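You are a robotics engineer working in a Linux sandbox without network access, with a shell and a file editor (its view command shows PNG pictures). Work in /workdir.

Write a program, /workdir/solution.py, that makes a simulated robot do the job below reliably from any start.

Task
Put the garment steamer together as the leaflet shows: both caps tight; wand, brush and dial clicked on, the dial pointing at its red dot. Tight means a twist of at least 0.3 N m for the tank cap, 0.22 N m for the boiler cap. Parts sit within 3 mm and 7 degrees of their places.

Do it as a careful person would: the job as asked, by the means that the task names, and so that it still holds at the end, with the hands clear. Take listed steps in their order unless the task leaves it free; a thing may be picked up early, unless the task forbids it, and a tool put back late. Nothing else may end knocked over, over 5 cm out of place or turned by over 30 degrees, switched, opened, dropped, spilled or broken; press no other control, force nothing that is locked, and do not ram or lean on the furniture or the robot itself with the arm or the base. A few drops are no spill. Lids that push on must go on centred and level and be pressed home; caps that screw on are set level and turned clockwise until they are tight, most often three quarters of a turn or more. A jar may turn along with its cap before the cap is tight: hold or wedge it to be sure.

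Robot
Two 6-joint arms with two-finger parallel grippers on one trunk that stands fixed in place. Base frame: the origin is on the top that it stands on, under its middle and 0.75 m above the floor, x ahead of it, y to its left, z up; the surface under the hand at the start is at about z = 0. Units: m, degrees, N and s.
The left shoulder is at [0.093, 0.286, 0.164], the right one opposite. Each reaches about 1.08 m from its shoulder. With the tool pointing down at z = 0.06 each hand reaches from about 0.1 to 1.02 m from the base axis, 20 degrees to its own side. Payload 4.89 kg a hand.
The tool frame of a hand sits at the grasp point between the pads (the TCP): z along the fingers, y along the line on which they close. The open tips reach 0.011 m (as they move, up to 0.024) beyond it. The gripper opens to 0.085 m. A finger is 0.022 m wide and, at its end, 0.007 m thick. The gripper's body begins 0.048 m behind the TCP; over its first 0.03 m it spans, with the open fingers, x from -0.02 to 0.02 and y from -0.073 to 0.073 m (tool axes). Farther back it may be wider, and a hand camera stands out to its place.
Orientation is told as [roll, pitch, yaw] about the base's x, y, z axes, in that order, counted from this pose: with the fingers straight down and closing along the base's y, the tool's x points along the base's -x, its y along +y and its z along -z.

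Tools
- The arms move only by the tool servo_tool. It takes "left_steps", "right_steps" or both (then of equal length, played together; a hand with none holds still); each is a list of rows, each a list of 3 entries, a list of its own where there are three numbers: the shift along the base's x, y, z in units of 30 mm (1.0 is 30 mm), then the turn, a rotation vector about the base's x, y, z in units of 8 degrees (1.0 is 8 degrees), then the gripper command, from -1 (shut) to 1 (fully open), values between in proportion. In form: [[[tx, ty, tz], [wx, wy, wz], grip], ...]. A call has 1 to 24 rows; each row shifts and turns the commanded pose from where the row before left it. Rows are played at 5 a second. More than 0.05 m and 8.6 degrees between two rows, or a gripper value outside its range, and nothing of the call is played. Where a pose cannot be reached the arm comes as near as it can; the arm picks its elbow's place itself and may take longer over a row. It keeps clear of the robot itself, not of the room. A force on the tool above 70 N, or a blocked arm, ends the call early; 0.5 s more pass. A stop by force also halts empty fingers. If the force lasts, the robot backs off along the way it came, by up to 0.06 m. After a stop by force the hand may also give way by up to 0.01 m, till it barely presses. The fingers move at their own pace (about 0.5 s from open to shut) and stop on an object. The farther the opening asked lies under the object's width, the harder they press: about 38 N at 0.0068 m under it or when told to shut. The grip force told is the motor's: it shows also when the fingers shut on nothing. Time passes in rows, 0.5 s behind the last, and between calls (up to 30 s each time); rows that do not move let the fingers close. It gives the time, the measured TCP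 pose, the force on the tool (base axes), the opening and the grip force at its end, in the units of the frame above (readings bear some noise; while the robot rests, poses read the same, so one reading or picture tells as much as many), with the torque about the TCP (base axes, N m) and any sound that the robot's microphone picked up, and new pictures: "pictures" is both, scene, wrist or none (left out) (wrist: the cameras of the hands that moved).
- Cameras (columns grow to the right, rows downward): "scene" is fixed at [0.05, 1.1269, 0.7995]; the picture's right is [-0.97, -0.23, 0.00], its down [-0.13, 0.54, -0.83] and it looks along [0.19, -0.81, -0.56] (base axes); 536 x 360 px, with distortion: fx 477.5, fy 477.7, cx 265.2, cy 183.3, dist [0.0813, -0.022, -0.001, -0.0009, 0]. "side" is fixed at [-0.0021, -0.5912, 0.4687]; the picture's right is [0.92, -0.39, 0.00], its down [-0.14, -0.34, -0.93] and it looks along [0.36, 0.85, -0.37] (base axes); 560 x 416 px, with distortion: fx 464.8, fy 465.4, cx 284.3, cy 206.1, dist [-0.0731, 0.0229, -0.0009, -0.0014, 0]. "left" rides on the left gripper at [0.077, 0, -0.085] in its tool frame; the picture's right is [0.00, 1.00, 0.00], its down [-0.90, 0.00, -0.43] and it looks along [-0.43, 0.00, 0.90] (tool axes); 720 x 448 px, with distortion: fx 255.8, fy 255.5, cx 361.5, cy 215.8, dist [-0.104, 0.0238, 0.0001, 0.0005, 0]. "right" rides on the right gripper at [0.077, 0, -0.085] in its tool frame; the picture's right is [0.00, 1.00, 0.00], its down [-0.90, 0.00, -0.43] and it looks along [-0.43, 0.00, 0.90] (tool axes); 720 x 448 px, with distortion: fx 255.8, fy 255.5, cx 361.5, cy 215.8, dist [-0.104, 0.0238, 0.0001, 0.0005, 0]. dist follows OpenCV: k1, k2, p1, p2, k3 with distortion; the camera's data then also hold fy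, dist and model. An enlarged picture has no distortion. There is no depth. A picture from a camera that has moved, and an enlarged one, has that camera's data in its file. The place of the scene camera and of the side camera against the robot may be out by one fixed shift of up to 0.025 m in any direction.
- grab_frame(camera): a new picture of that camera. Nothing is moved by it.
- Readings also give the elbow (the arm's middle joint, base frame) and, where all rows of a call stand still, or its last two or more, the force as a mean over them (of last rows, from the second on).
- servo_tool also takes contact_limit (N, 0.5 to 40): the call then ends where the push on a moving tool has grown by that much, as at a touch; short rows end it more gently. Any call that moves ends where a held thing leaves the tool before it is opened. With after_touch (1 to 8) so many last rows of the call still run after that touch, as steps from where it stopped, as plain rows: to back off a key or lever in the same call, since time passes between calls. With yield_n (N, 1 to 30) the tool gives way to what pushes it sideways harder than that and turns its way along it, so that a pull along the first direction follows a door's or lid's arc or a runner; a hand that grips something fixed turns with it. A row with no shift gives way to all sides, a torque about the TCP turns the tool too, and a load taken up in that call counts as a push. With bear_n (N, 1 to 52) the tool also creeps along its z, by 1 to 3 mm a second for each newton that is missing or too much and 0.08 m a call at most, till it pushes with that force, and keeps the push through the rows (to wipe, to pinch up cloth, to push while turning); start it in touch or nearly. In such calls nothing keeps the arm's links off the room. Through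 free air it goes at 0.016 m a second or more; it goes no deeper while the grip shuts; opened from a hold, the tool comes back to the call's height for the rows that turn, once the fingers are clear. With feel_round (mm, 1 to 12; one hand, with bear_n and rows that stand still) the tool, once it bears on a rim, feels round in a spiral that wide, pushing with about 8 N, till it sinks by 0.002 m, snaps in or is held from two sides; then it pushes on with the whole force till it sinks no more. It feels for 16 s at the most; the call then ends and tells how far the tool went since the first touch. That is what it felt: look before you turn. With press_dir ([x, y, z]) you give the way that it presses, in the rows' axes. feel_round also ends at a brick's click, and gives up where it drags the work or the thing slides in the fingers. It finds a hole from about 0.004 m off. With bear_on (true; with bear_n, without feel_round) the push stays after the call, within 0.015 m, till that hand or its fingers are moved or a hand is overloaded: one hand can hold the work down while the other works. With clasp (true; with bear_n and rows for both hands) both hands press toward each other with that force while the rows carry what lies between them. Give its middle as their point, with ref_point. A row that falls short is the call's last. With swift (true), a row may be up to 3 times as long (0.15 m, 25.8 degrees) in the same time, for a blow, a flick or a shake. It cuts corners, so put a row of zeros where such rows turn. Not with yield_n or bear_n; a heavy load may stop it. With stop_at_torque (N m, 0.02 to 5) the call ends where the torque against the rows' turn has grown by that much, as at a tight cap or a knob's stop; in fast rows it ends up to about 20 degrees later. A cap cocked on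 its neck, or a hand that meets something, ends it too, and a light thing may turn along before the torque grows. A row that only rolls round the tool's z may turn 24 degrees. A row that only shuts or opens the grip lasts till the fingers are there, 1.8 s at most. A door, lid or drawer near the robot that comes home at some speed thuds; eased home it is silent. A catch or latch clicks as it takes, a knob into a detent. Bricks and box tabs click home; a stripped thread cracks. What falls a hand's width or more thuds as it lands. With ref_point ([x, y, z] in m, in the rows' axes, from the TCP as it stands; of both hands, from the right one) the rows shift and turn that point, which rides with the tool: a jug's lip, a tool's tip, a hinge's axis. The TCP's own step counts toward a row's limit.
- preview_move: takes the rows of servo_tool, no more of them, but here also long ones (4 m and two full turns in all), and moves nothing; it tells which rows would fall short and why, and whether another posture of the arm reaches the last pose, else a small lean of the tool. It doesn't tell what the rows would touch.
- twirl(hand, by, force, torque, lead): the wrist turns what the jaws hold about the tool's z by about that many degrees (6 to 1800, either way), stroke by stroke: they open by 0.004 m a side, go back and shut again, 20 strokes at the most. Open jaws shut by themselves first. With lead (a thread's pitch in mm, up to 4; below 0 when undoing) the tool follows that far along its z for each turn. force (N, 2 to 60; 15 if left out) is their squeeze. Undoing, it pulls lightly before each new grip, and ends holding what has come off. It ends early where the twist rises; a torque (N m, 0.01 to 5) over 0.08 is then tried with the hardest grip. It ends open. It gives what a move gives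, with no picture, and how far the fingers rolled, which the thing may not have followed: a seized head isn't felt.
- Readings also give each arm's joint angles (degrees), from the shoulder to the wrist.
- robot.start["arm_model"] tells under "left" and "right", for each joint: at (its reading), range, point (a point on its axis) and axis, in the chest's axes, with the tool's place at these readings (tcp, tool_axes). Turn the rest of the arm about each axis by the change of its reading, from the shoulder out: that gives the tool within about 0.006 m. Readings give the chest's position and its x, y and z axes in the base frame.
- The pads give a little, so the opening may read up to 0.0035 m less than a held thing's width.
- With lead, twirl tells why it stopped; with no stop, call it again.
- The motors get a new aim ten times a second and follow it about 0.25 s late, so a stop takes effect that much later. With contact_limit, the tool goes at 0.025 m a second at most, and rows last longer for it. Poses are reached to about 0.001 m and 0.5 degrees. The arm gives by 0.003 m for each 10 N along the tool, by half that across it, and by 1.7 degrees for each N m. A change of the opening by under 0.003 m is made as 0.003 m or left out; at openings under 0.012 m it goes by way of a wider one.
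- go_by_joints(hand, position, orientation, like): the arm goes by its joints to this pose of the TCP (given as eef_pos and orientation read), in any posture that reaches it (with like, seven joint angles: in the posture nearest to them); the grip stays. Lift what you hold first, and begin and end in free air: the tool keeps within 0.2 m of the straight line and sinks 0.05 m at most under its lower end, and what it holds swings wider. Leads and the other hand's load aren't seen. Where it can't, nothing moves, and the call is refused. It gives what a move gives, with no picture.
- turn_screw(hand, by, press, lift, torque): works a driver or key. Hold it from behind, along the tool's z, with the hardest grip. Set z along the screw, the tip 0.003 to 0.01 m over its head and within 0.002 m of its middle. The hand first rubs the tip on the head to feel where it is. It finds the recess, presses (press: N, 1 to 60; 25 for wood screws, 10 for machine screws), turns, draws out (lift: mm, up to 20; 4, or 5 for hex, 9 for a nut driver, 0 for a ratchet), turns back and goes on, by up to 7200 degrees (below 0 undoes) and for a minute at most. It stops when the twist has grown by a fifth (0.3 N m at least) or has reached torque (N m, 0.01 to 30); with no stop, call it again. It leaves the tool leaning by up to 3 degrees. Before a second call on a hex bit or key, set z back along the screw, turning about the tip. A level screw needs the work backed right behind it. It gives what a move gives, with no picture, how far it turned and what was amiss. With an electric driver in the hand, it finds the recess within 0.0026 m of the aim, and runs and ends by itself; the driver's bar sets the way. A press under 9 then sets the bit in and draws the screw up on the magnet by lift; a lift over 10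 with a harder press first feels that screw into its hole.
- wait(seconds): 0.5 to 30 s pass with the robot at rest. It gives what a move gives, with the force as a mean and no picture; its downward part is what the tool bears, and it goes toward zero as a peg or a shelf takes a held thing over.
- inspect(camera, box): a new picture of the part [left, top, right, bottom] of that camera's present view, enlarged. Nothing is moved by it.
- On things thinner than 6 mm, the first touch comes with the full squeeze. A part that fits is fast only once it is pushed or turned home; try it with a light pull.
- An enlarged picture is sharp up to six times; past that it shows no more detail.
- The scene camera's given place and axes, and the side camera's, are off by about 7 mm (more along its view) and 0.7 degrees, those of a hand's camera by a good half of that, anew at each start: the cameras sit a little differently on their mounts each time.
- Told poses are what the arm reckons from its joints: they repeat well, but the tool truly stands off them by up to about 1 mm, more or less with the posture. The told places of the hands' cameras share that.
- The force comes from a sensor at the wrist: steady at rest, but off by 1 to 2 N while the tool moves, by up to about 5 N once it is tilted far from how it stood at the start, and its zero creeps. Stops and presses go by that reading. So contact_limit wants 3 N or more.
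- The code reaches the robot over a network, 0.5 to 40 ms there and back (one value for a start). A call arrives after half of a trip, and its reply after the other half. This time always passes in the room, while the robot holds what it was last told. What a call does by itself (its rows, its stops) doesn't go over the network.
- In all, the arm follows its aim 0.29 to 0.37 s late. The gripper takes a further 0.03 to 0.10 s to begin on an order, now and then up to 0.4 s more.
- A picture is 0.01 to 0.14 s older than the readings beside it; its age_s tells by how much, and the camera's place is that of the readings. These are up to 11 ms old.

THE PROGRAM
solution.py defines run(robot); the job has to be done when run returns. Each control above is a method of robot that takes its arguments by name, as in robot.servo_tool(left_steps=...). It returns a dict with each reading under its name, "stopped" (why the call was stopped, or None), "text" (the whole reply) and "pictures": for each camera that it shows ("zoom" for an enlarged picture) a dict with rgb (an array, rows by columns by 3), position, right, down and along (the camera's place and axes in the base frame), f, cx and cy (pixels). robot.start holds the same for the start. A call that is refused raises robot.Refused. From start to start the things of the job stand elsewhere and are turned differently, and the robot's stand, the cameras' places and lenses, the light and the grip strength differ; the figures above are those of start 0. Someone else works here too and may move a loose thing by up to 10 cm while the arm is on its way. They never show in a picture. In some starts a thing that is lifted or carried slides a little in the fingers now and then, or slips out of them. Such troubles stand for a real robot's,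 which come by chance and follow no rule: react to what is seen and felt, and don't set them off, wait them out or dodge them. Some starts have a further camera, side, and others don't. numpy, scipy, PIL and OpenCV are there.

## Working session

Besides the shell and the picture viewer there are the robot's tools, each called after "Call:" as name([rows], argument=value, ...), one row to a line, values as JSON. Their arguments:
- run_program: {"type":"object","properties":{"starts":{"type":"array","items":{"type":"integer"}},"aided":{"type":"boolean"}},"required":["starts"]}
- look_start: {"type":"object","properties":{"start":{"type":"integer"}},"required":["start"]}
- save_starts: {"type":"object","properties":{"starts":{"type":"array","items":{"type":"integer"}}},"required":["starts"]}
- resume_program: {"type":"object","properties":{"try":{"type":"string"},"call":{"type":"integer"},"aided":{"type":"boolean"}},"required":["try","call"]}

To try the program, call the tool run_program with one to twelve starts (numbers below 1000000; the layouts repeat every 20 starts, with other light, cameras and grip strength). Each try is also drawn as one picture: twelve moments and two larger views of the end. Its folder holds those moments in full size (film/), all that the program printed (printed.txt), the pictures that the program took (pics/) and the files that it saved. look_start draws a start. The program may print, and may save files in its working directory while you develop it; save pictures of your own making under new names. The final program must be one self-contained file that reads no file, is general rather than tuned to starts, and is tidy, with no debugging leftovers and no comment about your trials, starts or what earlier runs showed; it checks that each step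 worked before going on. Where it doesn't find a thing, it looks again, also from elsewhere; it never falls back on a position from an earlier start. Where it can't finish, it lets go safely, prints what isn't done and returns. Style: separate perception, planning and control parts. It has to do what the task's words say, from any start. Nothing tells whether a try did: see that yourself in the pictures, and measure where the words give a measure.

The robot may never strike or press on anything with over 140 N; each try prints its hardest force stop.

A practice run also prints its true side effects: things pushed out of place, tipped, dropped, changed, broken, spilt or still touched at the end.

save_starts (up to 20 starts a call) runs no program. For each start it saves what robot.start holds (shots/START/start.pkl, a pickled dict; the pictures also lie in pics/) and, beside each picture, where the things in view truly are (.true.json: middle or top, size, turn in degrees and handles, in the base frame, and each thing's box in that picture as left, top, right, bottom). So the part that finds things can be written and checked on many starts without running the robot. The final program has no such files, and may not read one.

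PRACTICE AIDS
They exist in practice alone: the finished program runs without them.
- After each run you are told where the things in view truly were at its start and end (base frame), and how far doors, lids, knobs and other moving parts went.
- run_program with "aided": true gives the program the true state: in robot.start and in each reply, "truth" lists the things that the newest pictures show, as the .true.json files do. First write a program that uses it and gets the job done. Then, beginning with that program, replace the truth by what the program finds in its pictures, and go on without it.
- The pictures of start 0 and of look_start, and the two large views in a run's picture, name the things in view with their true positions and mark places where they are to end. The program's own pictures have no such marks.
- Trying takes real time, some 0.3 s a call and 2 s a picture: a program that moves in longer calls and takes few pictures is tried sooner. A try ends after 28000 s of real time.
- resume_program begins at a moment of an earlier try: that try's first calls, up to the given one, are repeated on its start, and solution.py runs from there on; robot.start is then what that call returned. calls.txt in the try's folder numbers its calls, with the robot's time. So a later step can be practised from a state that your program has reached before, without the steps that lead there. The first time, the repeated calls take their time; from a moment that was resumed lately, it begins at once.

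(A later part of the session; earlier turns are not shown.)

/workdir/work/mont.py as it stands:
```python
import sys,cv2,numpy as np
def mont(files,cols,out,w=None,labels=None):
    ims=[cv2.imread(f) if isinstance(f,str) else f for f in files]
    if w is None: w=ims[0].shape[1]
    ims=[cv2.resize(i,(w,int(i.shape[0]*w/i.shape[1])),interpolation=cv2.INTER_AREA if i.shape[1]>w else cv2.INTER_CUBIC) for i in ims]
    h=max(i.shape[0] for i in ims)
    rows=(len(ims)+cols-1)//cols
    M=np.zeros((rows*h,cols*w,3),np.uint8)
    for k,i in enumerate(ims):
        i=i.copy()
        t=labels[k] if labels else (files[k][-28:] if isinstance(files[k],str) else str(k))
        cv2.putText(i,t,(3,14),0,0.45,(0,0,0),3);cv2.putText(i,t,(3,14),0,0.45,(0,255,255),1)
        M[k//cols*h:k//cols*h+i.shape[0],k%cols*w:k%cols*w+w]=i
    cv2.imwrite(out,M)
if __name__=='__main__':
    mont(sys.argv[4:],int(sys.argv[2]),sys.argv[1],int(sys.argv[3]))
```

View /workdir/work/m.png

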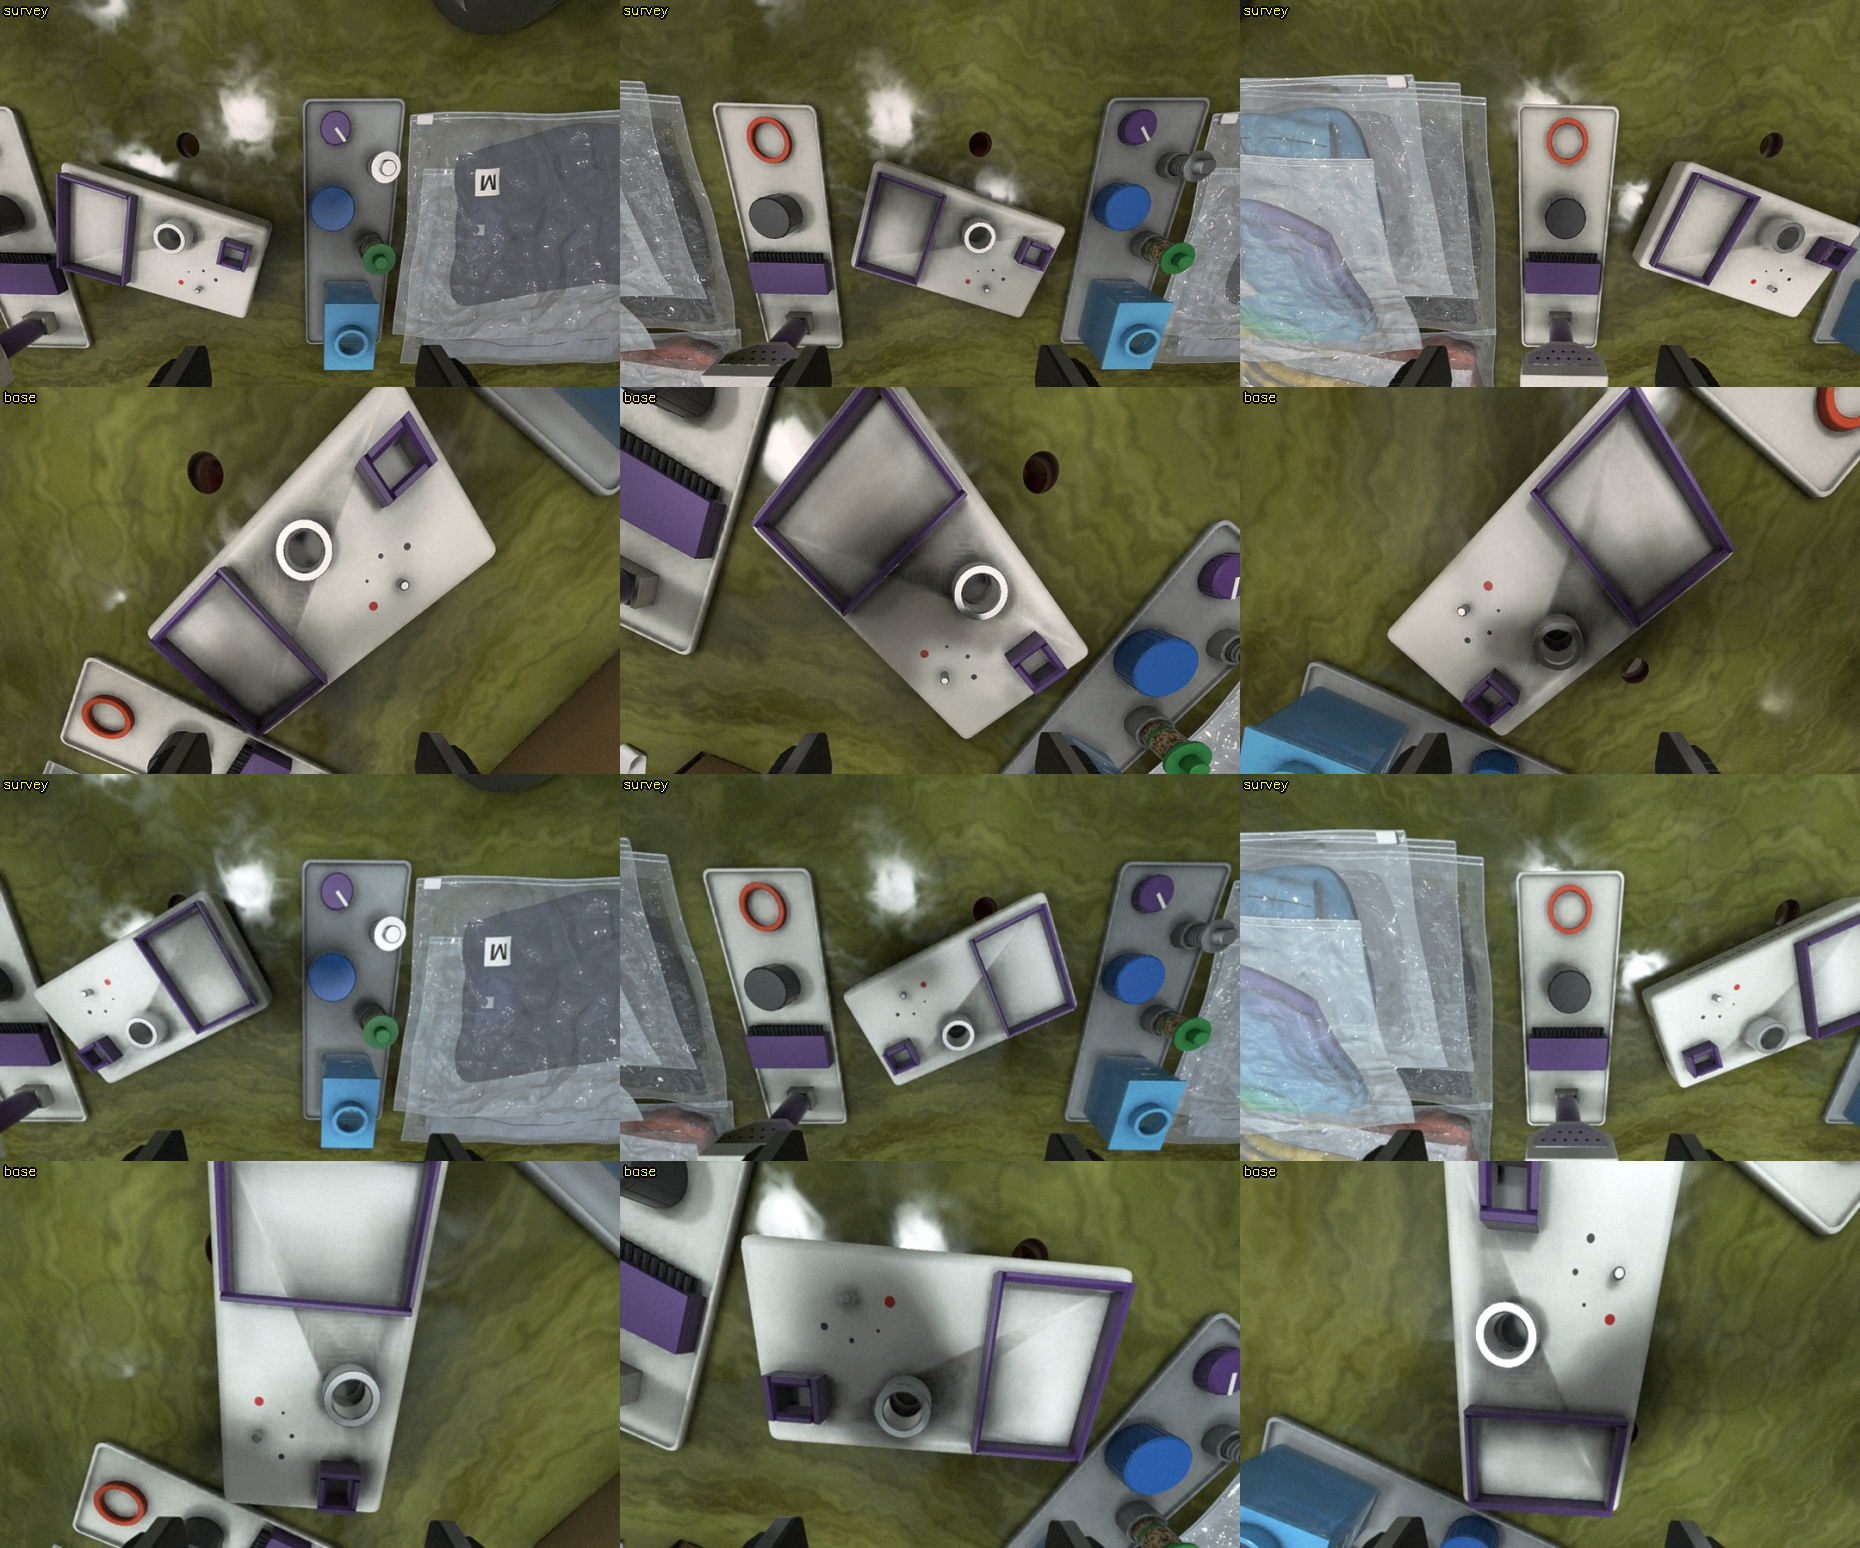

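View /workdir/work/m2.png

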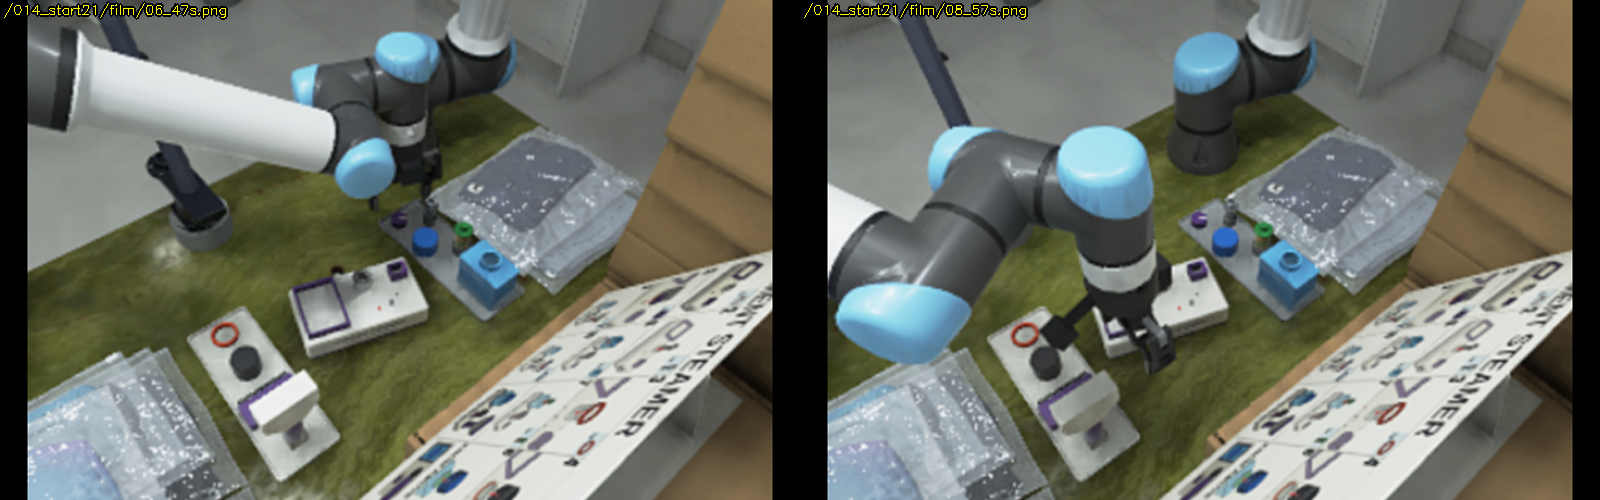

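```bash
cd /workdir; sed -n '/^def run/,$p' runs/010_start0/solution.py; cut -c1-190 runs/010_start0/printed.txt | head -70
```

```text
def run(robot):
    A=Arm(robot,'right');A.g=G(0.03)
    N=bp(14,22,72)
    A.go([0.2193,-0.0677,0.2],[0,0,0],G(0.058));A.go([0.2193,-0.0677,0.05]);A.go([0.2193,-0.0677,0.0048+tip(0.031)],step=0.005,still=1)
    A.raw(g=G(0.031));A.raw();A.show('grip');A.go([0.2193,-0.0677,0.05],step=0.006);A.go([0.2193,-0.0677,0.13])
    A.go([N[0],N[1],0.13],[0,0,BYAW-180],still=2);A.show('hover');look(A,'ring','trap');snap(robot,A,'ring_hover')
    A.go([N[0],N[1],0.0765+tip(0.031)],step=0.005,still=2);A.show('low');look(A,'ring');snap(robot,A,'ring_low')
    for gap in(0.035,0.039,0.043,0.05):
        A.raw(g=G(gap));A.show('open');look(A,'ring');snap(robot,A,'ring_o%d'%(gap*1e3))
    A.go([N[0],N[1],0.2],pictures='wrist');truth(A.last,'ring','base')
    pick(robot,A,'bcap',(0.2863,-0.0512),0.019,90,0.042,0.01)
    A.go([N[0],N[1],0.2],[0,0,200]);A.go([N[0],N[1],0.092+0.015+tip(0.042)],still=2);A.show('hover');look(A,'boiler')
    r=A.raw((0,0,-0.04),n=10,contact_limit=5,pictures='wrist');A.show('in');print(extra(r));truth(r,'boiler','base');A.p=A.meas()
    screw(A,'boiler',0.042,0.15,200)
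    for i in range(8):
        r=A.raw(w=(0,0,-4),n=1,bear_n=6);r=A.raw(n=3,pictures='wrist');A.show('tighten');print(extra(r));truth(r,'boiler','base')
        if r['right_wrist_torque'][2]>0.45:break
grip t 39.4 [0.2197, -0.0675, 0.0286] [-0.2, 0.1, 0.2] F [-0.1, 0.4, 2.1] T [-0.05, -0.04, 0.02] gap 0.0313 1.5 
hover t 44.0 [0.299, 0.0706, 0.1304] [0.2, 0.0, -20.9] F [0.0, -0.1, 0.1] T [0.04, -0.02, 0.01] gap 0.0313 1.7 
    {'name': 'limescale trap', 'centre': [0.299, 0.072, 0.06], 'size': [0.027, 0.027, 0.055], 'yaw': -168.0, 'tilt': 0, 'foot_top_z': [0.032, 0.087]}
    {'name': 'seal ring', 'centre': [0.298, 0.071, 0.11], 'size': [0.042, 0.042, 0.008], 'yaw': -112.0, 'tilt': 0, 'foot_top_z': [0.106, 0.114]}
low t 47.2 [0.2991, 0.0707, 0.1002] [-0.1, -0.3, -21.3] F [-0.3, 0.5, 0.0] T [-0.07, -0.06, 0.0] gap 0.0416 36.4 
    {'name': 'seal ring', 'centre': [0.299, 0.071, 0.081], 'size': [0.042, 0.042, 0.008], 'yaw': -112.0, 'tilt': 0, 'foot_top_z': [0.077, 0.085]}
open t 48.8 [0.2991, 0.0707, 0.1003] [-0.1, -0.3, -21.3] F [0.0, 0.5, -0.1] T [-0.06, -0.03, 0.0] gap 0.0421 37.9 
    {'name': 'seal ring', 'centre': [0.299, 0.071, 0.081], 'size': [0.042, 0.042, 0.008], 'yaw': -112.0, 'tilt': 0, 'foot_top_z': [0.077, 0.085]}
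open t 50.5 [0.2991, 0.0707, 0.1002] [-0.1, -0.3, -21.3] F [-0.2, 0.4, 0.0] T [-0.05, -0.04, 0.01] gap 0.0421 9.6 
    {'name': 'seal ring', 'centre': [0.299, 0.071, 0.081], 'size': [0.042, 0.042, 0.008], 'yaw': -112.0, 'tilt': 0, 'foot_top_z': [0.077, 0.085]}
open t 52.7 [0.2991, 0.0707, 0.1002] [-0.1, -0.3, -21.3] F [-0.1, 0.3, -0.1] T [-0.05, -0.03, 0.01] gap 0.0437 0.1 
    {'name': 'seal ring', 'centre': [0.299, 0.071, 0.054], 'size': [0.042, 0.042, 0.008], 'yaw': -112.0, 'tilt': 0, 'foot_top_z': [0.05, 0.058]}
open t 54.5 [0.2992, 0.0707, 0.1002] [-0.2, -0.3, -21.3] F [-0.1, 0.3, -0.1] T [-0.04, -0.02, 0.01] gap 0.0504 0.2 
    {'name': 'seal ring', 'centre': [0.299, 0.071, 0.054], 'size': [0.042, 0.042, 0.008], 'yaw': -112.0, 'tilt': 0, 'foot_top_z': [0.05, 0.058]}
    {'name': 'steamer base', 'centre': [0.32, 0.087, 0.036], 'size': [0.2, 0.11, 0.072], 'yaw': 159.0, 'tilt': 0, 'foot_top_z': [0.0, 0.072]}
    {'name': 'seal ring', 'centre': [0.299, 0.071, 0.054], 'size': [0.042, 0.042, 0.008], 'yaw': -112.0, 'tilt': 0, 'foot_top_z': [0.05, 0.058]}
bcap down t 63.8 [0.2872, -0.0507, 0.0419] [0.0, 0.1, 89.9] F [-0.2, 0.1, 0.1] T [-0.04, -0.04, 0.01] gap 0.0584 0.1 
bcap grip t 66.3 [0.2872, -0.0507, 0.0421] [0.0, 0.1, 89.9] F [0.1, 0.4, 0.5] T [-0.03, -0.02, 0.02] gap 0.0412 37.1 
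bcap up t 69.8 [0.2861, -0.0517, 0.1993] [0.0, 0.1, 89.9] F [0.2, 0.1, -0.3] T [-0.02, 0.01, 0.0] gap 0.0412 37.2 
hover t 74.6 [0.2991, 0.0708, 0.13] [0.0, -0.2, -159.9] F [-0.2, -0.3, 0.2] T [0.04, -0.03, 0.02] gap 0.0412 36.8 
    {'name': 'boiler cap', 'centre': [0.3, 0.071, 0.106], 'size': [0.042, 0.042, 0.035], 'yaw': -173.0, 'tilt': 0, 'foot_top_z': [0.089, 0.124]}
in t 77.5 [0.299, 0.0706, 0.1054] [0.0, -0.2, -159.9] F [-0.3, -0.4, 0.5] T [0.03, -0.03, 0.02] gap 0.0412 36.4 stopped in row 8 (right hand): the force on the tool changed by as much as was
stopped in row 8 (right hand): the force on the tool changed by as much as was asked; the commanded pose now lies on the row's line, as far along as the tool got
    {'name': 'steamer base', 'centre': [0.32, 0.087, 0.036], 'size': [0.2, 0.11, 0.072], 'yaw': 159.0, 'tilt': 0, 'foot_top_z': [0.0, 0.072]}
    {'name': 'boiler cap', 'centre': [0.299, 0.071, 0.081], 'size': [0.042, 0.042, 0.035], 'yaw': -173.0, 'tilt': 0, 'foot_top_z': [0.064, 0.099]}
turn t 78.9 [0.2991, 0.0711, 0.1051] [0.0, -0.2, 140.1] F [-0.4, -0.7, 5.6] T [-0.04, 0.06, 0.05] gap 0.0412 36.2 

turn t 80.3 [0.2995, 0.0713, 0.1046] [-0.1, -0.3, 80.0] F [-0.2, -0.5, 5.6] T [-0.05, -0.02, 0.04] gap 0.0412 36.2 

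turn t 81.7 [0.2999, 0.071, 0.1043] [-0.2, -0.3, 20.1] F [2.3, -0.5, 7.3] T [-0.01, 0.05, 0.05] gap 0.0412 36.0 

turn t 83.1 [0.2998, 0.0703, 0.1039] [-0.1, -0.2, -39.9] F [1.9, 1.0, 4.5] T [-0.32, 0.05, 0.05] gap 0.0412 36.9 

turn t 84.5 [0.2993, 0.0701, 0.1036] [-0.1, -0.3, -100.0] F [-1.0, -4.7, 5.6] T [-0.03, 0.04, 0.05] gap 0.0412 36.6 

    {'name': 'steamer base', 'centre': [0.32, 0.087, 0.036], 'size': [0.2, 0.11, 0.072], 'yaw': 159.0, 'tilt': 0, 'foot_top_z': [0.0, 0.072]}
    {'name': 'seal ring', 'centre': [0.299, 0.071, 0.054], 'size': [0.042, 0.042, 0.008], 'yaw': -112.0, 'tilt': 0, 'foot_top_z': [0.05, 0.058]}
    {'name': 'boiler cap', 'centre': [0.299, 0.071, 0.08], 'size': [0.042, 0.042, 0.035], 'yaw': -114.0, 'tilt': 0, 'foot_top_z': [0.062, 0.097]}
regrip t 90.9 [0.2988, 0.0705, 0.1011] [-0.2, -0.2, -159.9] F [-0.2, 0.3, 0.5] T [-0.03, 0.02, 0.02] gap 0.0416 30.9 
turn t 92.3 [0.2988, 0.0711, 0.1007] [-0.2, -0.1, 140.1] F [-1.0, -1.1, 5.0] T [-0.01, -0.01, 0.03] gap 0.0416 31.4 

turn t 93.7 [0.2996, 0.0714, 0.1006] [-0.2, -0.2, 80.1] F [-1.2, -0.6, 4.7] T [-0.1, -0.03, 0.05] gap 0.0416 31.0 

turn t 95.1 [0.2999, 0.0711, 0.1002] [-0.2, -0.2, 20.0] F [1.3, -1.1, 6.9] T [-0.04, 0.03, 0.05] gap 0.0416 31.2 

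turn t 96.5 [0.3, 0.0704, 0.0999] [-0.1, -0.3, -40.1] F [1.6, -0.5, 4.8] T [0.0, 0.04, 0.05] gap 0.0416 30.9 

turn t 97.9 [0.2995, 0.0702, 0.0995] [-0.2, -0.3, -100.2] F [-1.6, -4.4, 5.7] T [-0.02, -0.07, 0.07] gap 0.0416 31.3 

    {'name': 'steamer base', 'centre': [0.32, 0.087, 0.036], 'size': [0.2, 0.11, 0.072], 'yaw': 159.0, 'tilt': 0, 'foot_top_z': [0.0, 0.072]}
    {'name': 'seal ring', 'centre': [0.299, 0.071, 0.054], 'size': [0.042, 0.042, 0.008], 'yaw': -112.0, 'tilt': 0, 'foot_top_z': [0.05, 0.058]}
    {'name': 'boiler cap', 'centre': [0.299, 0.071, 0.078], 'size': [0.042, 0.042, 0.035], 'yaw': -54.0, 'tilt': 0, 'foot_top_z': [0.061, 0.096]}
regrip t 104.9 [0.2991, 0.0704, 0.0975] [-0.1, -0.3, -159.9] F [-0.4, -0.5, 0.3] T [0.08, -0.06, 0.03] gap 0.0412 37.4 
turn t 106.3 [0.2991, 0.0707, 0.0972] [0.0, -0.3, 140.3] F [-0.9, -0.8, 4.7] T [-0.13, 0.04, 0.03] gap 0.0412 37.5 

turn t 107.7 [0.2991, 0.0708, 0.0966] [0.0, -0.3, 80.2] F [-0.7, -1.9, 5.1] T [-0.06, -0.01, 0.04] gap 0.0412 37.4 

turn t 109.1 [0.2993, 0.0707, 0.0962] [-0.1, -0.3, 20.0] F [-2.1, -2.0, 7.3] T [-0.07, 0.0, 0.02] gap 0.0412 37.6 

turn t 110.5 [0.2995, 0.0705, 0.0959] [0.0, -0.3, -40.0] F [-1.8, -1.1, 4.9] T [-0.07, -0.06, 0.03] gap 0.0412 37.1 

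turn t 111.9 [0.2992, 0.0704, 0.0956] [0.0, -0.3, -99.8] F [-0.6, -5.5, 5.5] T [0.05, -0.01, 0.05] gap 0.0412 37.6 

    {'name': 'steamer base', 'centre': [0.32, 0.086, 0.036], 'size': [0.2, 0.11, 0.072], 'yaw': 159.0, 'tilt': 0, 'foot_top_z': [0.0, 0.072]}
    {'name': 'seal ring', 'centre': [0.299, 0.071, 0.054], 'size': [0.042, 0.042, 0.008], 'yaw': -112.0, 'tilt': 0, 'foot_top_z': [0.05, 0.058]}
    {'name': 'boiler cap', 'centre': [0.299, 0.071, 0.076], 'size': [0.042, 0.042, 0.035], 'yaw': 6.0, 'tilt': 0, 'foot_top_z': [0.059, 0.094]}
regrip t 118.3 [0.2994, 0.0706, 0.0931] [0.1, -0.1, -159.7] F [0.0, -2.3, 1.6] T [-0.04, -0.16, -0.01] gap 0.0412 30.0 
turn t 119.7 [0.2994, 0.0704, 0.0927] [0.1, -0.1, 140.1] F [-0.5, -1.5, 4.9] T [-0.09, -0.02, 0.05] gap 0.0412 30.6 

turn t 121.1 [0.2992, 0.0704, 0.0924] [0.0, -0.1, 80.2] F [0.0, -2.1, 4.4] T [-0.11, -0.03, 0.03] gap 0.0412 30.6 
```

```bash
cd /workdir; sed -n '/^def pick/,$p' runs/011_start0/solution.py | tail -n +6; grep -v "^    {" runs/011_start0/printed.txt | cut -c1-170 | head -70
```

```text
def look(A,*names):
    r=A.raw(pictures='wrist');truth(r,*names)
def push(A,name,forces):
    for f in forces:
        r=A.raw((0,0,-0.03),n=10,contact_limit=f,pictures='wrist');A.show('push %g'%f);print(extra(r));truth(r,name,'base');A.p=A.meas()
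def run(robot):
    A=Arm(robot,'right');A.raw(g=G(0.055));A.go([A.p[0],A.p[1],0.16])
    pick(robot,A,'dial',(0.21085,0.2817),0.007,-19.2,0.030,0.01,hz=0.16)
    P=bp(45,-30,60)
    A.go([P[0],P[1],0.16],[0,0,-80.2]);A.go([P[0],P[1],0.066+0.003+tip(0.03)],still=2);A.show('hover');look(A,'dial');snap(robot,A,'dial_hover')
    push(A,'dial',(4,12,25))
    A.raw(g=G(0.042));A.go([P[0],P[1],0.2],pictures='wrist');truth(A.last,'dial')
    pick(robot,A,'tank',(0.4149,0.2995),0.054,0,0.056,0.01,hz=0.2)
    P=bp(-60,0,60)
    A.go([P[0],P[1],0.2],[0,0,BYAW+90-180]);A.go([P[0],P[1],0.07+0.05+tip(0.056)],still=2);A.show('hover');look(A,'tank');snap(robot,A,'tank_hover')
    push(A,'tank',(4,10))
    A.raw(g=G(0.07));A.go([P[0],P[1],0.25],pictures='wrist');truth(A.last,'tank')
    pick(robot,A,'filt',(0.3299,0.32585),0.0635,30,0.014,0.007,hz=0.24)
    A.go([P[0],P[1],0.24]);A.go([P[0],P[1],0.132+0.0595+tip(0.014)+0.006],still=2);A.show('hover');snap(robot,A,'filt_hover')
    r=A.raw((0,0,-0.07),n=14,contact_limit=4,pictures='wrist');A.show('in');print(extra(r));A.p=A.meas();truth(r,'filter')
    A.raw(g=G(0.03));A.go([P[0],P[1],0.24],pictures='wrist');truth(A.last,'filter')
    pick(robot,A,'tcap',(0.285,0.2798),0.015,90,0.046,0.01,hz=0.22)
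    A.go([P[0],P[1],0.22],[0,0,200]);A.go([P[0],P[1],0.152+0.011+tip(0.046)],still=2);A.show('hover');look(A,'tank cap')
    r=A.raw((0,0,-0.04),n=10,contact_limit=5,pictures='wrist');A.show('in');print(extra(r));truth(r,'tank');A.p=A.meas()
    r=A.raw(w=(0,0,-120),n=8,bear_n=6,stop_at_torque=0.15,pictures='wrist');A.show('turn');print(extra(r));truth(r,'tank')
    for i in range(2):
        r=A.last=robot.twirl(hand='right',by=1200,force=25,torque=0.4,lead=2);A.show('twirl');print(extra(r));A.g=G(0.056);look(A,'tank','base')
        break
dial down t 136.6 [0.2109, 0.2812, 0.0315] [-0.2, 0.0, -19.4] F [-0.1, 0.1, 0.3] T [-0.01, -0.02, 0.01] gap 0.046 0.0 
dial grip t 138.6 [0.2109, 0.2812, 0.0314] [-0.2, 0.0, -19.4] F [-0.5, 0.2, 0.1] T [-0.02, -0.08, 0.02] gap 0.0299 32.8 
dial up t 141.8 [0.2106, 0.2815, 0.16] [0.3, -0.1, -18.9] F [-0.4, 0.1, -0.3] T [-0.01, -0.07, -0.01] gap 0.0299 32.9 
hover t 145.4 [0.2884, 0.1305, 0.0928] [0.3, 0.3, -80.1] F [0.0, 0.3, 0.1] T [-0.05, -0.02, 0.02] gap 0.0299 33.5 
push 4 t 148.2 [0.2885, 0.1302, 0.0788] [0.2, 0.3, -80.2] F [-0.2, 0.4, 1.2] T [-0.07, 0.0, 0.03] gap 0.0299 33.1 stopped in row 7 (right hand): the force on the tool cha
stopped in row 7 (right hand): the force on the tool changed by as much as was asked; the commanded pose now lies on the row's line, as far along as the tool got
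push 12 t 149.4 [0.2885, 0.1303, 0.0788] [0.2, 0.3, -80.2] F [-0.7, 0.0, 1.8] T [-0.04, -0.08, 0.03] gap 0.0299 33.5 stopped in row 4 (right hand): the force on the tool 
stopped in row 4 (right hand): the force on the tool changed by as much as was asked; the commanded pose now lies on the row's line, as far along as the tool got
push 25 t 151.2 [0.2882, 0.1308, 0.0736] [0.1, 0.3, -80.1] F [0.1, 0.5, 1.4] T [-0.07, 0.06, 0.09] gap 0.0299 33.0 stopped in row 7 (right hand): the force on the tool ch
heard: snap | stopped in row 7 (right hand): the force on the tool changed by as much as was asked; the commanded pose now lies on the row's line, as far along as the too
tank down t 160.0 [0.4148, 0.2995, 0.0741] [-0.2, 0.1, 0.4] F [-0.2, 0.3, 0.1] T [-0.04, -0.05, 0.0] gap 0.072 0.0 
tank grip t 162.0 [0.4148, 0.2995, 0.0745] [-0.1, 0.1, 0.4] F [-0.4, -0.1, 1.7] T [0.07, -0.06, -0.01] gap 0.0559 35.4 
tank up t 165.3 [0.4147, 0.2993, 0.1997] [0.0, 0.0, -0.1] F [-0.3, 0.4, -0.7] T [-0.05, -0.04, 0.01] gap 0.0559 34.7 
hover t 169.3 [0.3758, 0.0644, 0.1398] [0.1, 0.1, 69.3] F [-0.2, 0.2, -0.6] T [-0.03, -0.05, 0.01] gap 0.0559 35.8 
push 4 t 172.3 [0.3757, 0.0646, 0.1202] [0.1, 0.1, 69.3] F [-0.1, 0.1, 0.8] T [-0.05, -0.04, 0.03] gap 0.0559 35.5 stopped in row 8 (right hand): the force on the tool ch
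stopped in row 8 (right hand): the force on the tool changed by as much as was asked; the commanded pose now lies on the row's line, as far along as the tool got
push 10 t 173.5 [0.3757, 0.0646, 0.1202] [0.1, 0.1, 69.3] F [-0.3, 0.0, 1.0] T [-0.02, -0.07, 0.03] gap 0.0559 35.4 stopped in row 3 (right hand): the force on the tool c
stopped in row 3 (right hand): the force on the tool changed by as much as was asked; the commanded pose now lies on the row's line, as far along as the tool got
filt down t 181.7 [0.3295, 0.3258, 0.0883] [0.0, -0.1, 29.7] F [-0.2, 0.2, 0.3] T [-0.02, -0.04, 0.01] gap 0.0299 0.0 
filt grip t 183.7 [0.3296, 0.3258, 0.0885] [0.0, -0.1, 29.7] F [0.4, -0.3, 0.4] T [0.06, 0.02, 0.02] gap 0.014 26.1 
filt up t 187.1 [0.3298, 0.3261, 0.24] [0.0, 0.0, 29.7] F [-0.3, 0.4, 0.0] T [-0.07, -0.05, -0.01] gap 0.014 26.8 
hover t 190.3 [0.3766, 0.065, 0.2226] [-0.1, 0.1, 30.3] F [0.4, 0.6, 0.4] T [-0.07, 0.05, 0.04] gap 0.014 26.4 
in t 193.7 [0.377, 0.0655, 0.1611] [0.0, 0.0, 30.2] F [0.3, 0.4, 1.2] T [-0.01, -0.02, 0.01] gap 0.014 26.5 stopped in row 14 (right hand): the force on the tool changed 
stopped in row 14 (right hand): the force on the tool changed by as much as was asked; the commanded pose now lies on the row's line, as far along as the tool got
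tcap down t 202.1 [0.2852, 0.2798, 0.0373] [0.1, 0.2, 89.7] F [0.0, 0.5, 0.4] T [-0.09, -0.04, 0.01] gap 0.0616 0.0 
tcap grip t 204.1 [0.2853, 0.2798, 0.0375] [0.0, 0.2, 89.7] F [0.3, 0.8, 0.9] T [-0.09, -0.04, 0.01] gap 0.046 34.8 
tcap up t 207.5 [0.2839, 0.2792, 0.22] [-0.4, 0.1, 89.7] F [0.5, 0.3, -0.1] T [-0.03, 0.06, -0.02] gap 0.046 34.4 
hover t 212.1 [0.375, 0.0651, 0.185] [-0.1, 0.2, -160.0] F [0.2, 0.1, 0.2] T [-0.02, 0.03, -0.01] gap 0.046 34.3 
in t 215.1 [0.3759, 0.0653, 0.1604] [-0.1, 0.2, -160.0] F [-0.3, 0.3, 0.7] T [-0.05, -0.08, 0.02] gap 0.046 34.7 stopped in row 8 (right hand): the force on the tool chan
stopped in row 8 (right hand): the force on the tool changed by as much as was asked; the commanded pose now lies on the row's line, as far along as the tool got
turn t 217.3 [0.3759, 0.065, 0.1593] [-0.1, 0.2, 80.2] F [1.7, 0.3, 4.0] T [-0.08, 0.01, 0.05] gap 0.046 34.2 

twirl t 266.4 [0.3761, 0.065, 0.1588] [-0.1, 0.4, 19.7] F [0.0, -0.4, -0.1] T [0.03, -0.02, 0.0] gap 0.0683 0.0 the twist at the wrist rose to the torque asked for
fingers rolled: 575.0 | strokes: 6 | stopped: the twist at the wrist rose to the torque asked for
```

```bash
cd /workdir; sed -n '/^def screw/,/^def run/p' runs/010_start0/solution.py; grep -v "^    {" runs/010_start0/printed.txt | grep -v '^$' | cut -c1-170 | tail -n 22; grep -v "^    {" runs/012_start0/printed.txt | grep -v '^$'| cut -c1-170 | head -20; sed -n '/^def run/,$p' runs/012_start0/solution.py | head -12
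```

```text
def screw(A,name,w,tq,start,maxturn=5):
    yaw=start
    for k in range(maxturn):
        for i in range(5):
            r=A.raw(w=(0,0,-60),n=4,bear_n=6,stop_at_torque=tq);A.show('turn');print(extra(r))
            if r['stopped']:break
        if r['stopped']:
            look(A,name,'base','ring');return
        look(A,name,'base','ring')
        A.raw(g=G(w+0.01));A.raw(w=(0,0,300),n=13);A.raw(g=G(w-0.01));A.show('regrip')
def run(robot):
turn t 83.1 [0.2998, 0.0703, 0.1039] [-0.1, -0.2, -39.9] F [1.9, 1.0, 4.5] T [-0.32, 0.05, 0.05] gap 0.0412 36.9 
turn t 84.5 [0.2993, 0.0701, 0.1036] [-0.1, -0.3, -100.0] F [-1.0, -4.7, 5.6] T [-0.03, 0.04, 0.05] gap 0.0412 36.6 
regrip t 90.9 [0.2988, 0.0705, 0.1011] [-0.2, -0.2, -159.9] F [-0.2, 0.3, 0.5] T [-0.03, 0.02, 0.02] gap 0.0416 30.9 
turn t 92.3 [0.2988, 0.0711, 0.1007] [-0.2, -0.1, 140.1] F [-1.0, -1.1, 5.0] T [-0.01, -0.01, 0.03] gap 0.0416 31.4 
turn t 93.7 [0.2996, 0.0714, 0.1006] [-0.2, -0.2, 80.1] F [-1.2, -0.6, 4.7] T [-0.1, -0.03, 0.05] gap 0.0416 31.0 
turn t 95.1 [0.2999, 0.0711, 0.1002] [-0.2, -0.2, 20.0] F [1.3, -1.1, 6.9] T [-0.04, 0.03, 0.05] gap 0.0416 31.2 
turn t 96.5 [0.3, 0.0704, 0.0999] [-0.1, -0.3, -40.1] F [1.6, -0.5, 4.8] T [0.0, 0.04, 0.05] gap 0.0416 30.9 
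turn t 97.9 [0.2995, 0.0702, 0.0995] [-0.2, -0.3, -100.2] F [-1.6, -4.4, 5.7] T [-0.02, -0.07, 0.07] gap 0.0416 31.3 
regrip t 104.9 [0.2991, 0.0704, 0.0975] [-0.1, -0.3, -159.9] F [-0.4, -0.5, 0.3] T [0.08, -0.06, 0.03] gap 0.0412 37.4 
turn t 106.3 [0.2991, 0.0707, 0.0972] [0.0, -0.3, 140.3] F [-0.9, -0.8, 4.7] T [-0.13, 0.04, 0.03] gap 0.0412 37.5 
turn t 107.7 [0.2991, 0.0708, 0.0966] [0.0, -0.3, 80.2] F [-0.7, -1.9, 5.1] T [-0.06, -0.01, 0.04] gap 0.0412 37.4 
turn t 109.1 [0.2993, 0.0707, 0.0962] [-0.1, -0.3, 20.0] F [-2.1, -2.0, 7.3] T [-0.07, 0.0, 0.02] gap 0.0412 37.6 
turn t 110.5 [0.2995, 0.0705, 0.0959] [0.0, -0.3, -40.0] F [-1.8, -1.1, 4.9] T [-0.07, -0.06, 0.03] gap 0.0412 37.1 
turn t 111.9 [0.2992, 0.0704, 0.0956] [0.0, -0.3, -99.8] F [-0.6, -5.5, 5.5] T [0.05, -0.01, 0.05] gap 0.0412 37.6 
regrip t 118.3 [0.2994, 0.0706, 0.0931] [0.1, -0.1, -159.7] F [0.0, -2.3, 1.6] T [-0.04, -0.16, -0.01] gap 0.0412 30.0 
turn t 119.7 [0.2994, 0.0704, 0.0927] [0.1, -0.1, 140.1] F [-0.5, -1.5, 4.9] T [-0.09, -0.02, 0.05] gap 0.0412 30.6 
turn t 121.1 [0.2992, 0.0704, 0.0924] [0.0, -0.1, 80.2] F [0.0, -2.1, 4.4] T [-0.11, -0.03, 0.03] gap 0.0412 30.6 
turn t 122.6 [0.2991, 0.0706, 0.0922] [0.0, -0.1, 20.4] F [-0.7, -1.3, 4.5] T [0.0, -0.09, 0.14] gap 0.0412 30.0 
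turn t 123.5 [0.2993, 0.0706, 0.0918] [-0.1, 0.0, 13.2] F [-0.6, -0.7, 1.9] T [-0.07, -0.05, -0.4] gap 0.0412 30.8 stopped in row 2 (right hand): the torque grew by the a
stopped in row 2 (right hand): the torque grew by the amount asked; the commanded pose is now the measured one
tighten t 126.3 [0.2993, 0.0705, 0.0918] [0.0, 0.0, 10.9] F [-1.7, -2.0, 5.6] T [0.31, -0.04, 0.31] gap 0.0412 30.2 
tighten t 128.3 [0.2994, 0.0705, 0.0917] [-0.1, -0.1, 7.1] F [2.1, 1.5, 1.9] T [-0.27, -0.01, 0.6] gap 0.0407 30.2 
wand down t 274.4 [0.4265, -0.0705, 0.1376] [-0.2, -0.1, 89.3] F [-0.2, 0.3, 0.6] T [-0.03, -0.05, 0.02] gap 0.0483 0.1 
wand grip t 276.4 [0.4265, -0.0705, 0.1378] [-0.2, -0.2, 89.3] F [0.3, 0.4, 0.8] T [-0.03, 0.02, 0.02] gap 0.032 34.3 
STOP stopped in row 5 (right hand): the held thing left the tool; the commanded pose is now the measured one
wand up t 279.1 [0.4264, -0.0696, 0.2513] [-0.3, -0.2, 89.3] F [0.3, 0.1, 0.0] T [-0.01, 0.02, -0.01] gap 0.0223 0.1 stopped in row 5 (right hand): the held thing left th
hover t 286.1 [0.2431, 0.0926, 0.2077] [0.2, 0.1, -21.2] F [0.0, 0.5, 0.2] T [-0.08, -0.01, 0.03] gap 0.0223 0.0 
push 4 t 289.6 [0.2436, 0.0919, 0.1777] [0.1, 0.1, -21.2] F [0.5, 0.2, 0.0] T [-0.04, 0.05, 0.02] gap 0.0223 0.1 
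push 8 t 292.2 [0.2433, 0.0919, 0.1482] [0.1, 0.1, -21.2] F [0.0, 0.3, 0.6] T [-0.04, -0.01, 0.01] gap 0.0223 0.0 
push 12 t 294.8 [0.2433, 0.0922, 0.1176] [0.1, 0.1, -21.2] F [0.2, 0.0, 0.4] T [-0.01, -0.01, 0.02] gap 0.0223 0.1 
push 16 t 297.4 [0.2434, 0.0924, 0.0918] [0.0, 0.0, -21.2] F [-1.0, -1.2, 11.1] T [-0.27, 0.1, -0.01] gap 0.0228 1.6 
push 20 t 298.8 [0.2437, 0.093, 0.092] [-0.3, 0.0, -21.2] F [-0.1, -0.2, 3.4] T [-0.05, -0.06, -0.01] gap 0.0223 0.1 stopped in row 4 (right hand): the force on the tool 
stopped in row 4 (right hand): the force on the tool changed by as much as was asked; the commanded pose now lies on the row's line, as far along as the tool got
push 25 t 300.3 [0.2438, 0.0929, 0.0919] [-0.4, -0.1, -21.2] F [0.3, 0.9, 3.3] T [-0.06, 0.0, 0.01] gap 0.0223 0.0 stopped in row 5 (right hand): the force on the tool ch
stopped in row 5 (right hand): the force on the tool changed by as much as was asked; the commanded pose now lies on the row's line, as far along as the tool got
brush grip t 311.9 [0.3631, -0.0694, 0.0306] [0.3, -0.3, 89.7] F [0.0, 0.0, 0.2] T [0.01, 0.0, 0.02] gap 0.0504 0.1 
brush grip t 315.3 [0.3632, -0.0694, 0.0306] [0.3, -0.3, 89.3] F [-0.3, -0.4, 3.5] T [0.01, 0.05, 0.04] gap 0.0481 8.1 
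brush grip t 318.5 [0.3633, -0.0694, 0.0307] [0.3, -0.3, 89.3] F [-0.3, -0.3, 3.4] T [0.02, 0.05, 0.03] gap 0.0481 22.4 
brush grip t 321.5 [0.3633, -0.0694, 0.0307] [0.3, -0.3, 89.3] F [-0.5, -0.3, 3.7] T [0.0, 0.02, 0.02] gap 0.0481 37.1 
hover t 331.5 [0.2437, 0.092, 0.22] [0.0, -0.1, -20.9] F [0.0, 0.1, 0.0] T [-0.01, -0.02, 0.0] gap 0.0481 36.8 
def run(robot):
    A=Arm(robot,'right');A.g=G(0.068);A.go([A.p[0],A.p[1],0.23])
    pick(robot,A,'wand',(0.427,-0.0701),0.114,89.2,0.032,0.01,hz=0.25)
    P=bp(74,22,60)
    A.go([P[0],P[1],0.3],[0,0,89]);A.go([P[0],P[1],0.3],[0,0,-21.0]);A.go([P[0],P[1],0.074+0.110+tip(0.032)],still=2);A.show('hover');look(A,'wand');snap(robot,A,'wand_hover',(200,160,520,360))
    push(A,'wand',(4,8,12,16,20,25))
    A.raw(g=G(0.05));A.go([P[0],P[1],0.26],pictures='wrist');truth(A.last,'wand')
    A.go([0.3629,-0.0696,0.26],[0,0,89.3],G(0.07));A.go([0.3629,-0.0696,0.06]);A.go([0.3629,-0.0696,0.008+tip(0.04)],step=0.005,still=1);snap(robot,A,'brush_down',(200,160,520,360))
    for gap in(0.05,0.046,0.042,0.03):
        A.raw(g=G(gap));A.raw();A.show('brush grip');look(A,'brush')
    snap(robot,A,'brush_grip',(200,160,520,360))
    A.go([0.3629,-0.0696,0.06],step=0.006);A.go([0.3629,-0.0696,0.26]);look(A,'brush')
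```

```bash
cd /workdir; python3 work/mont.py work/m.png 3 600 runs/010_start0/ring_hover.png runs/010_start0/ring_low.png runs/011_start0/dial_hover.png runs/011_start0/tank_hover.png runs/013_start0/wand_hover.png runs/013_start0/brush_hover.png runs/011_start0/filt_hover.png runs/011_start0/tcap_up.png runs/011_start0/tank_grip.png
```

```text
(no output)
```

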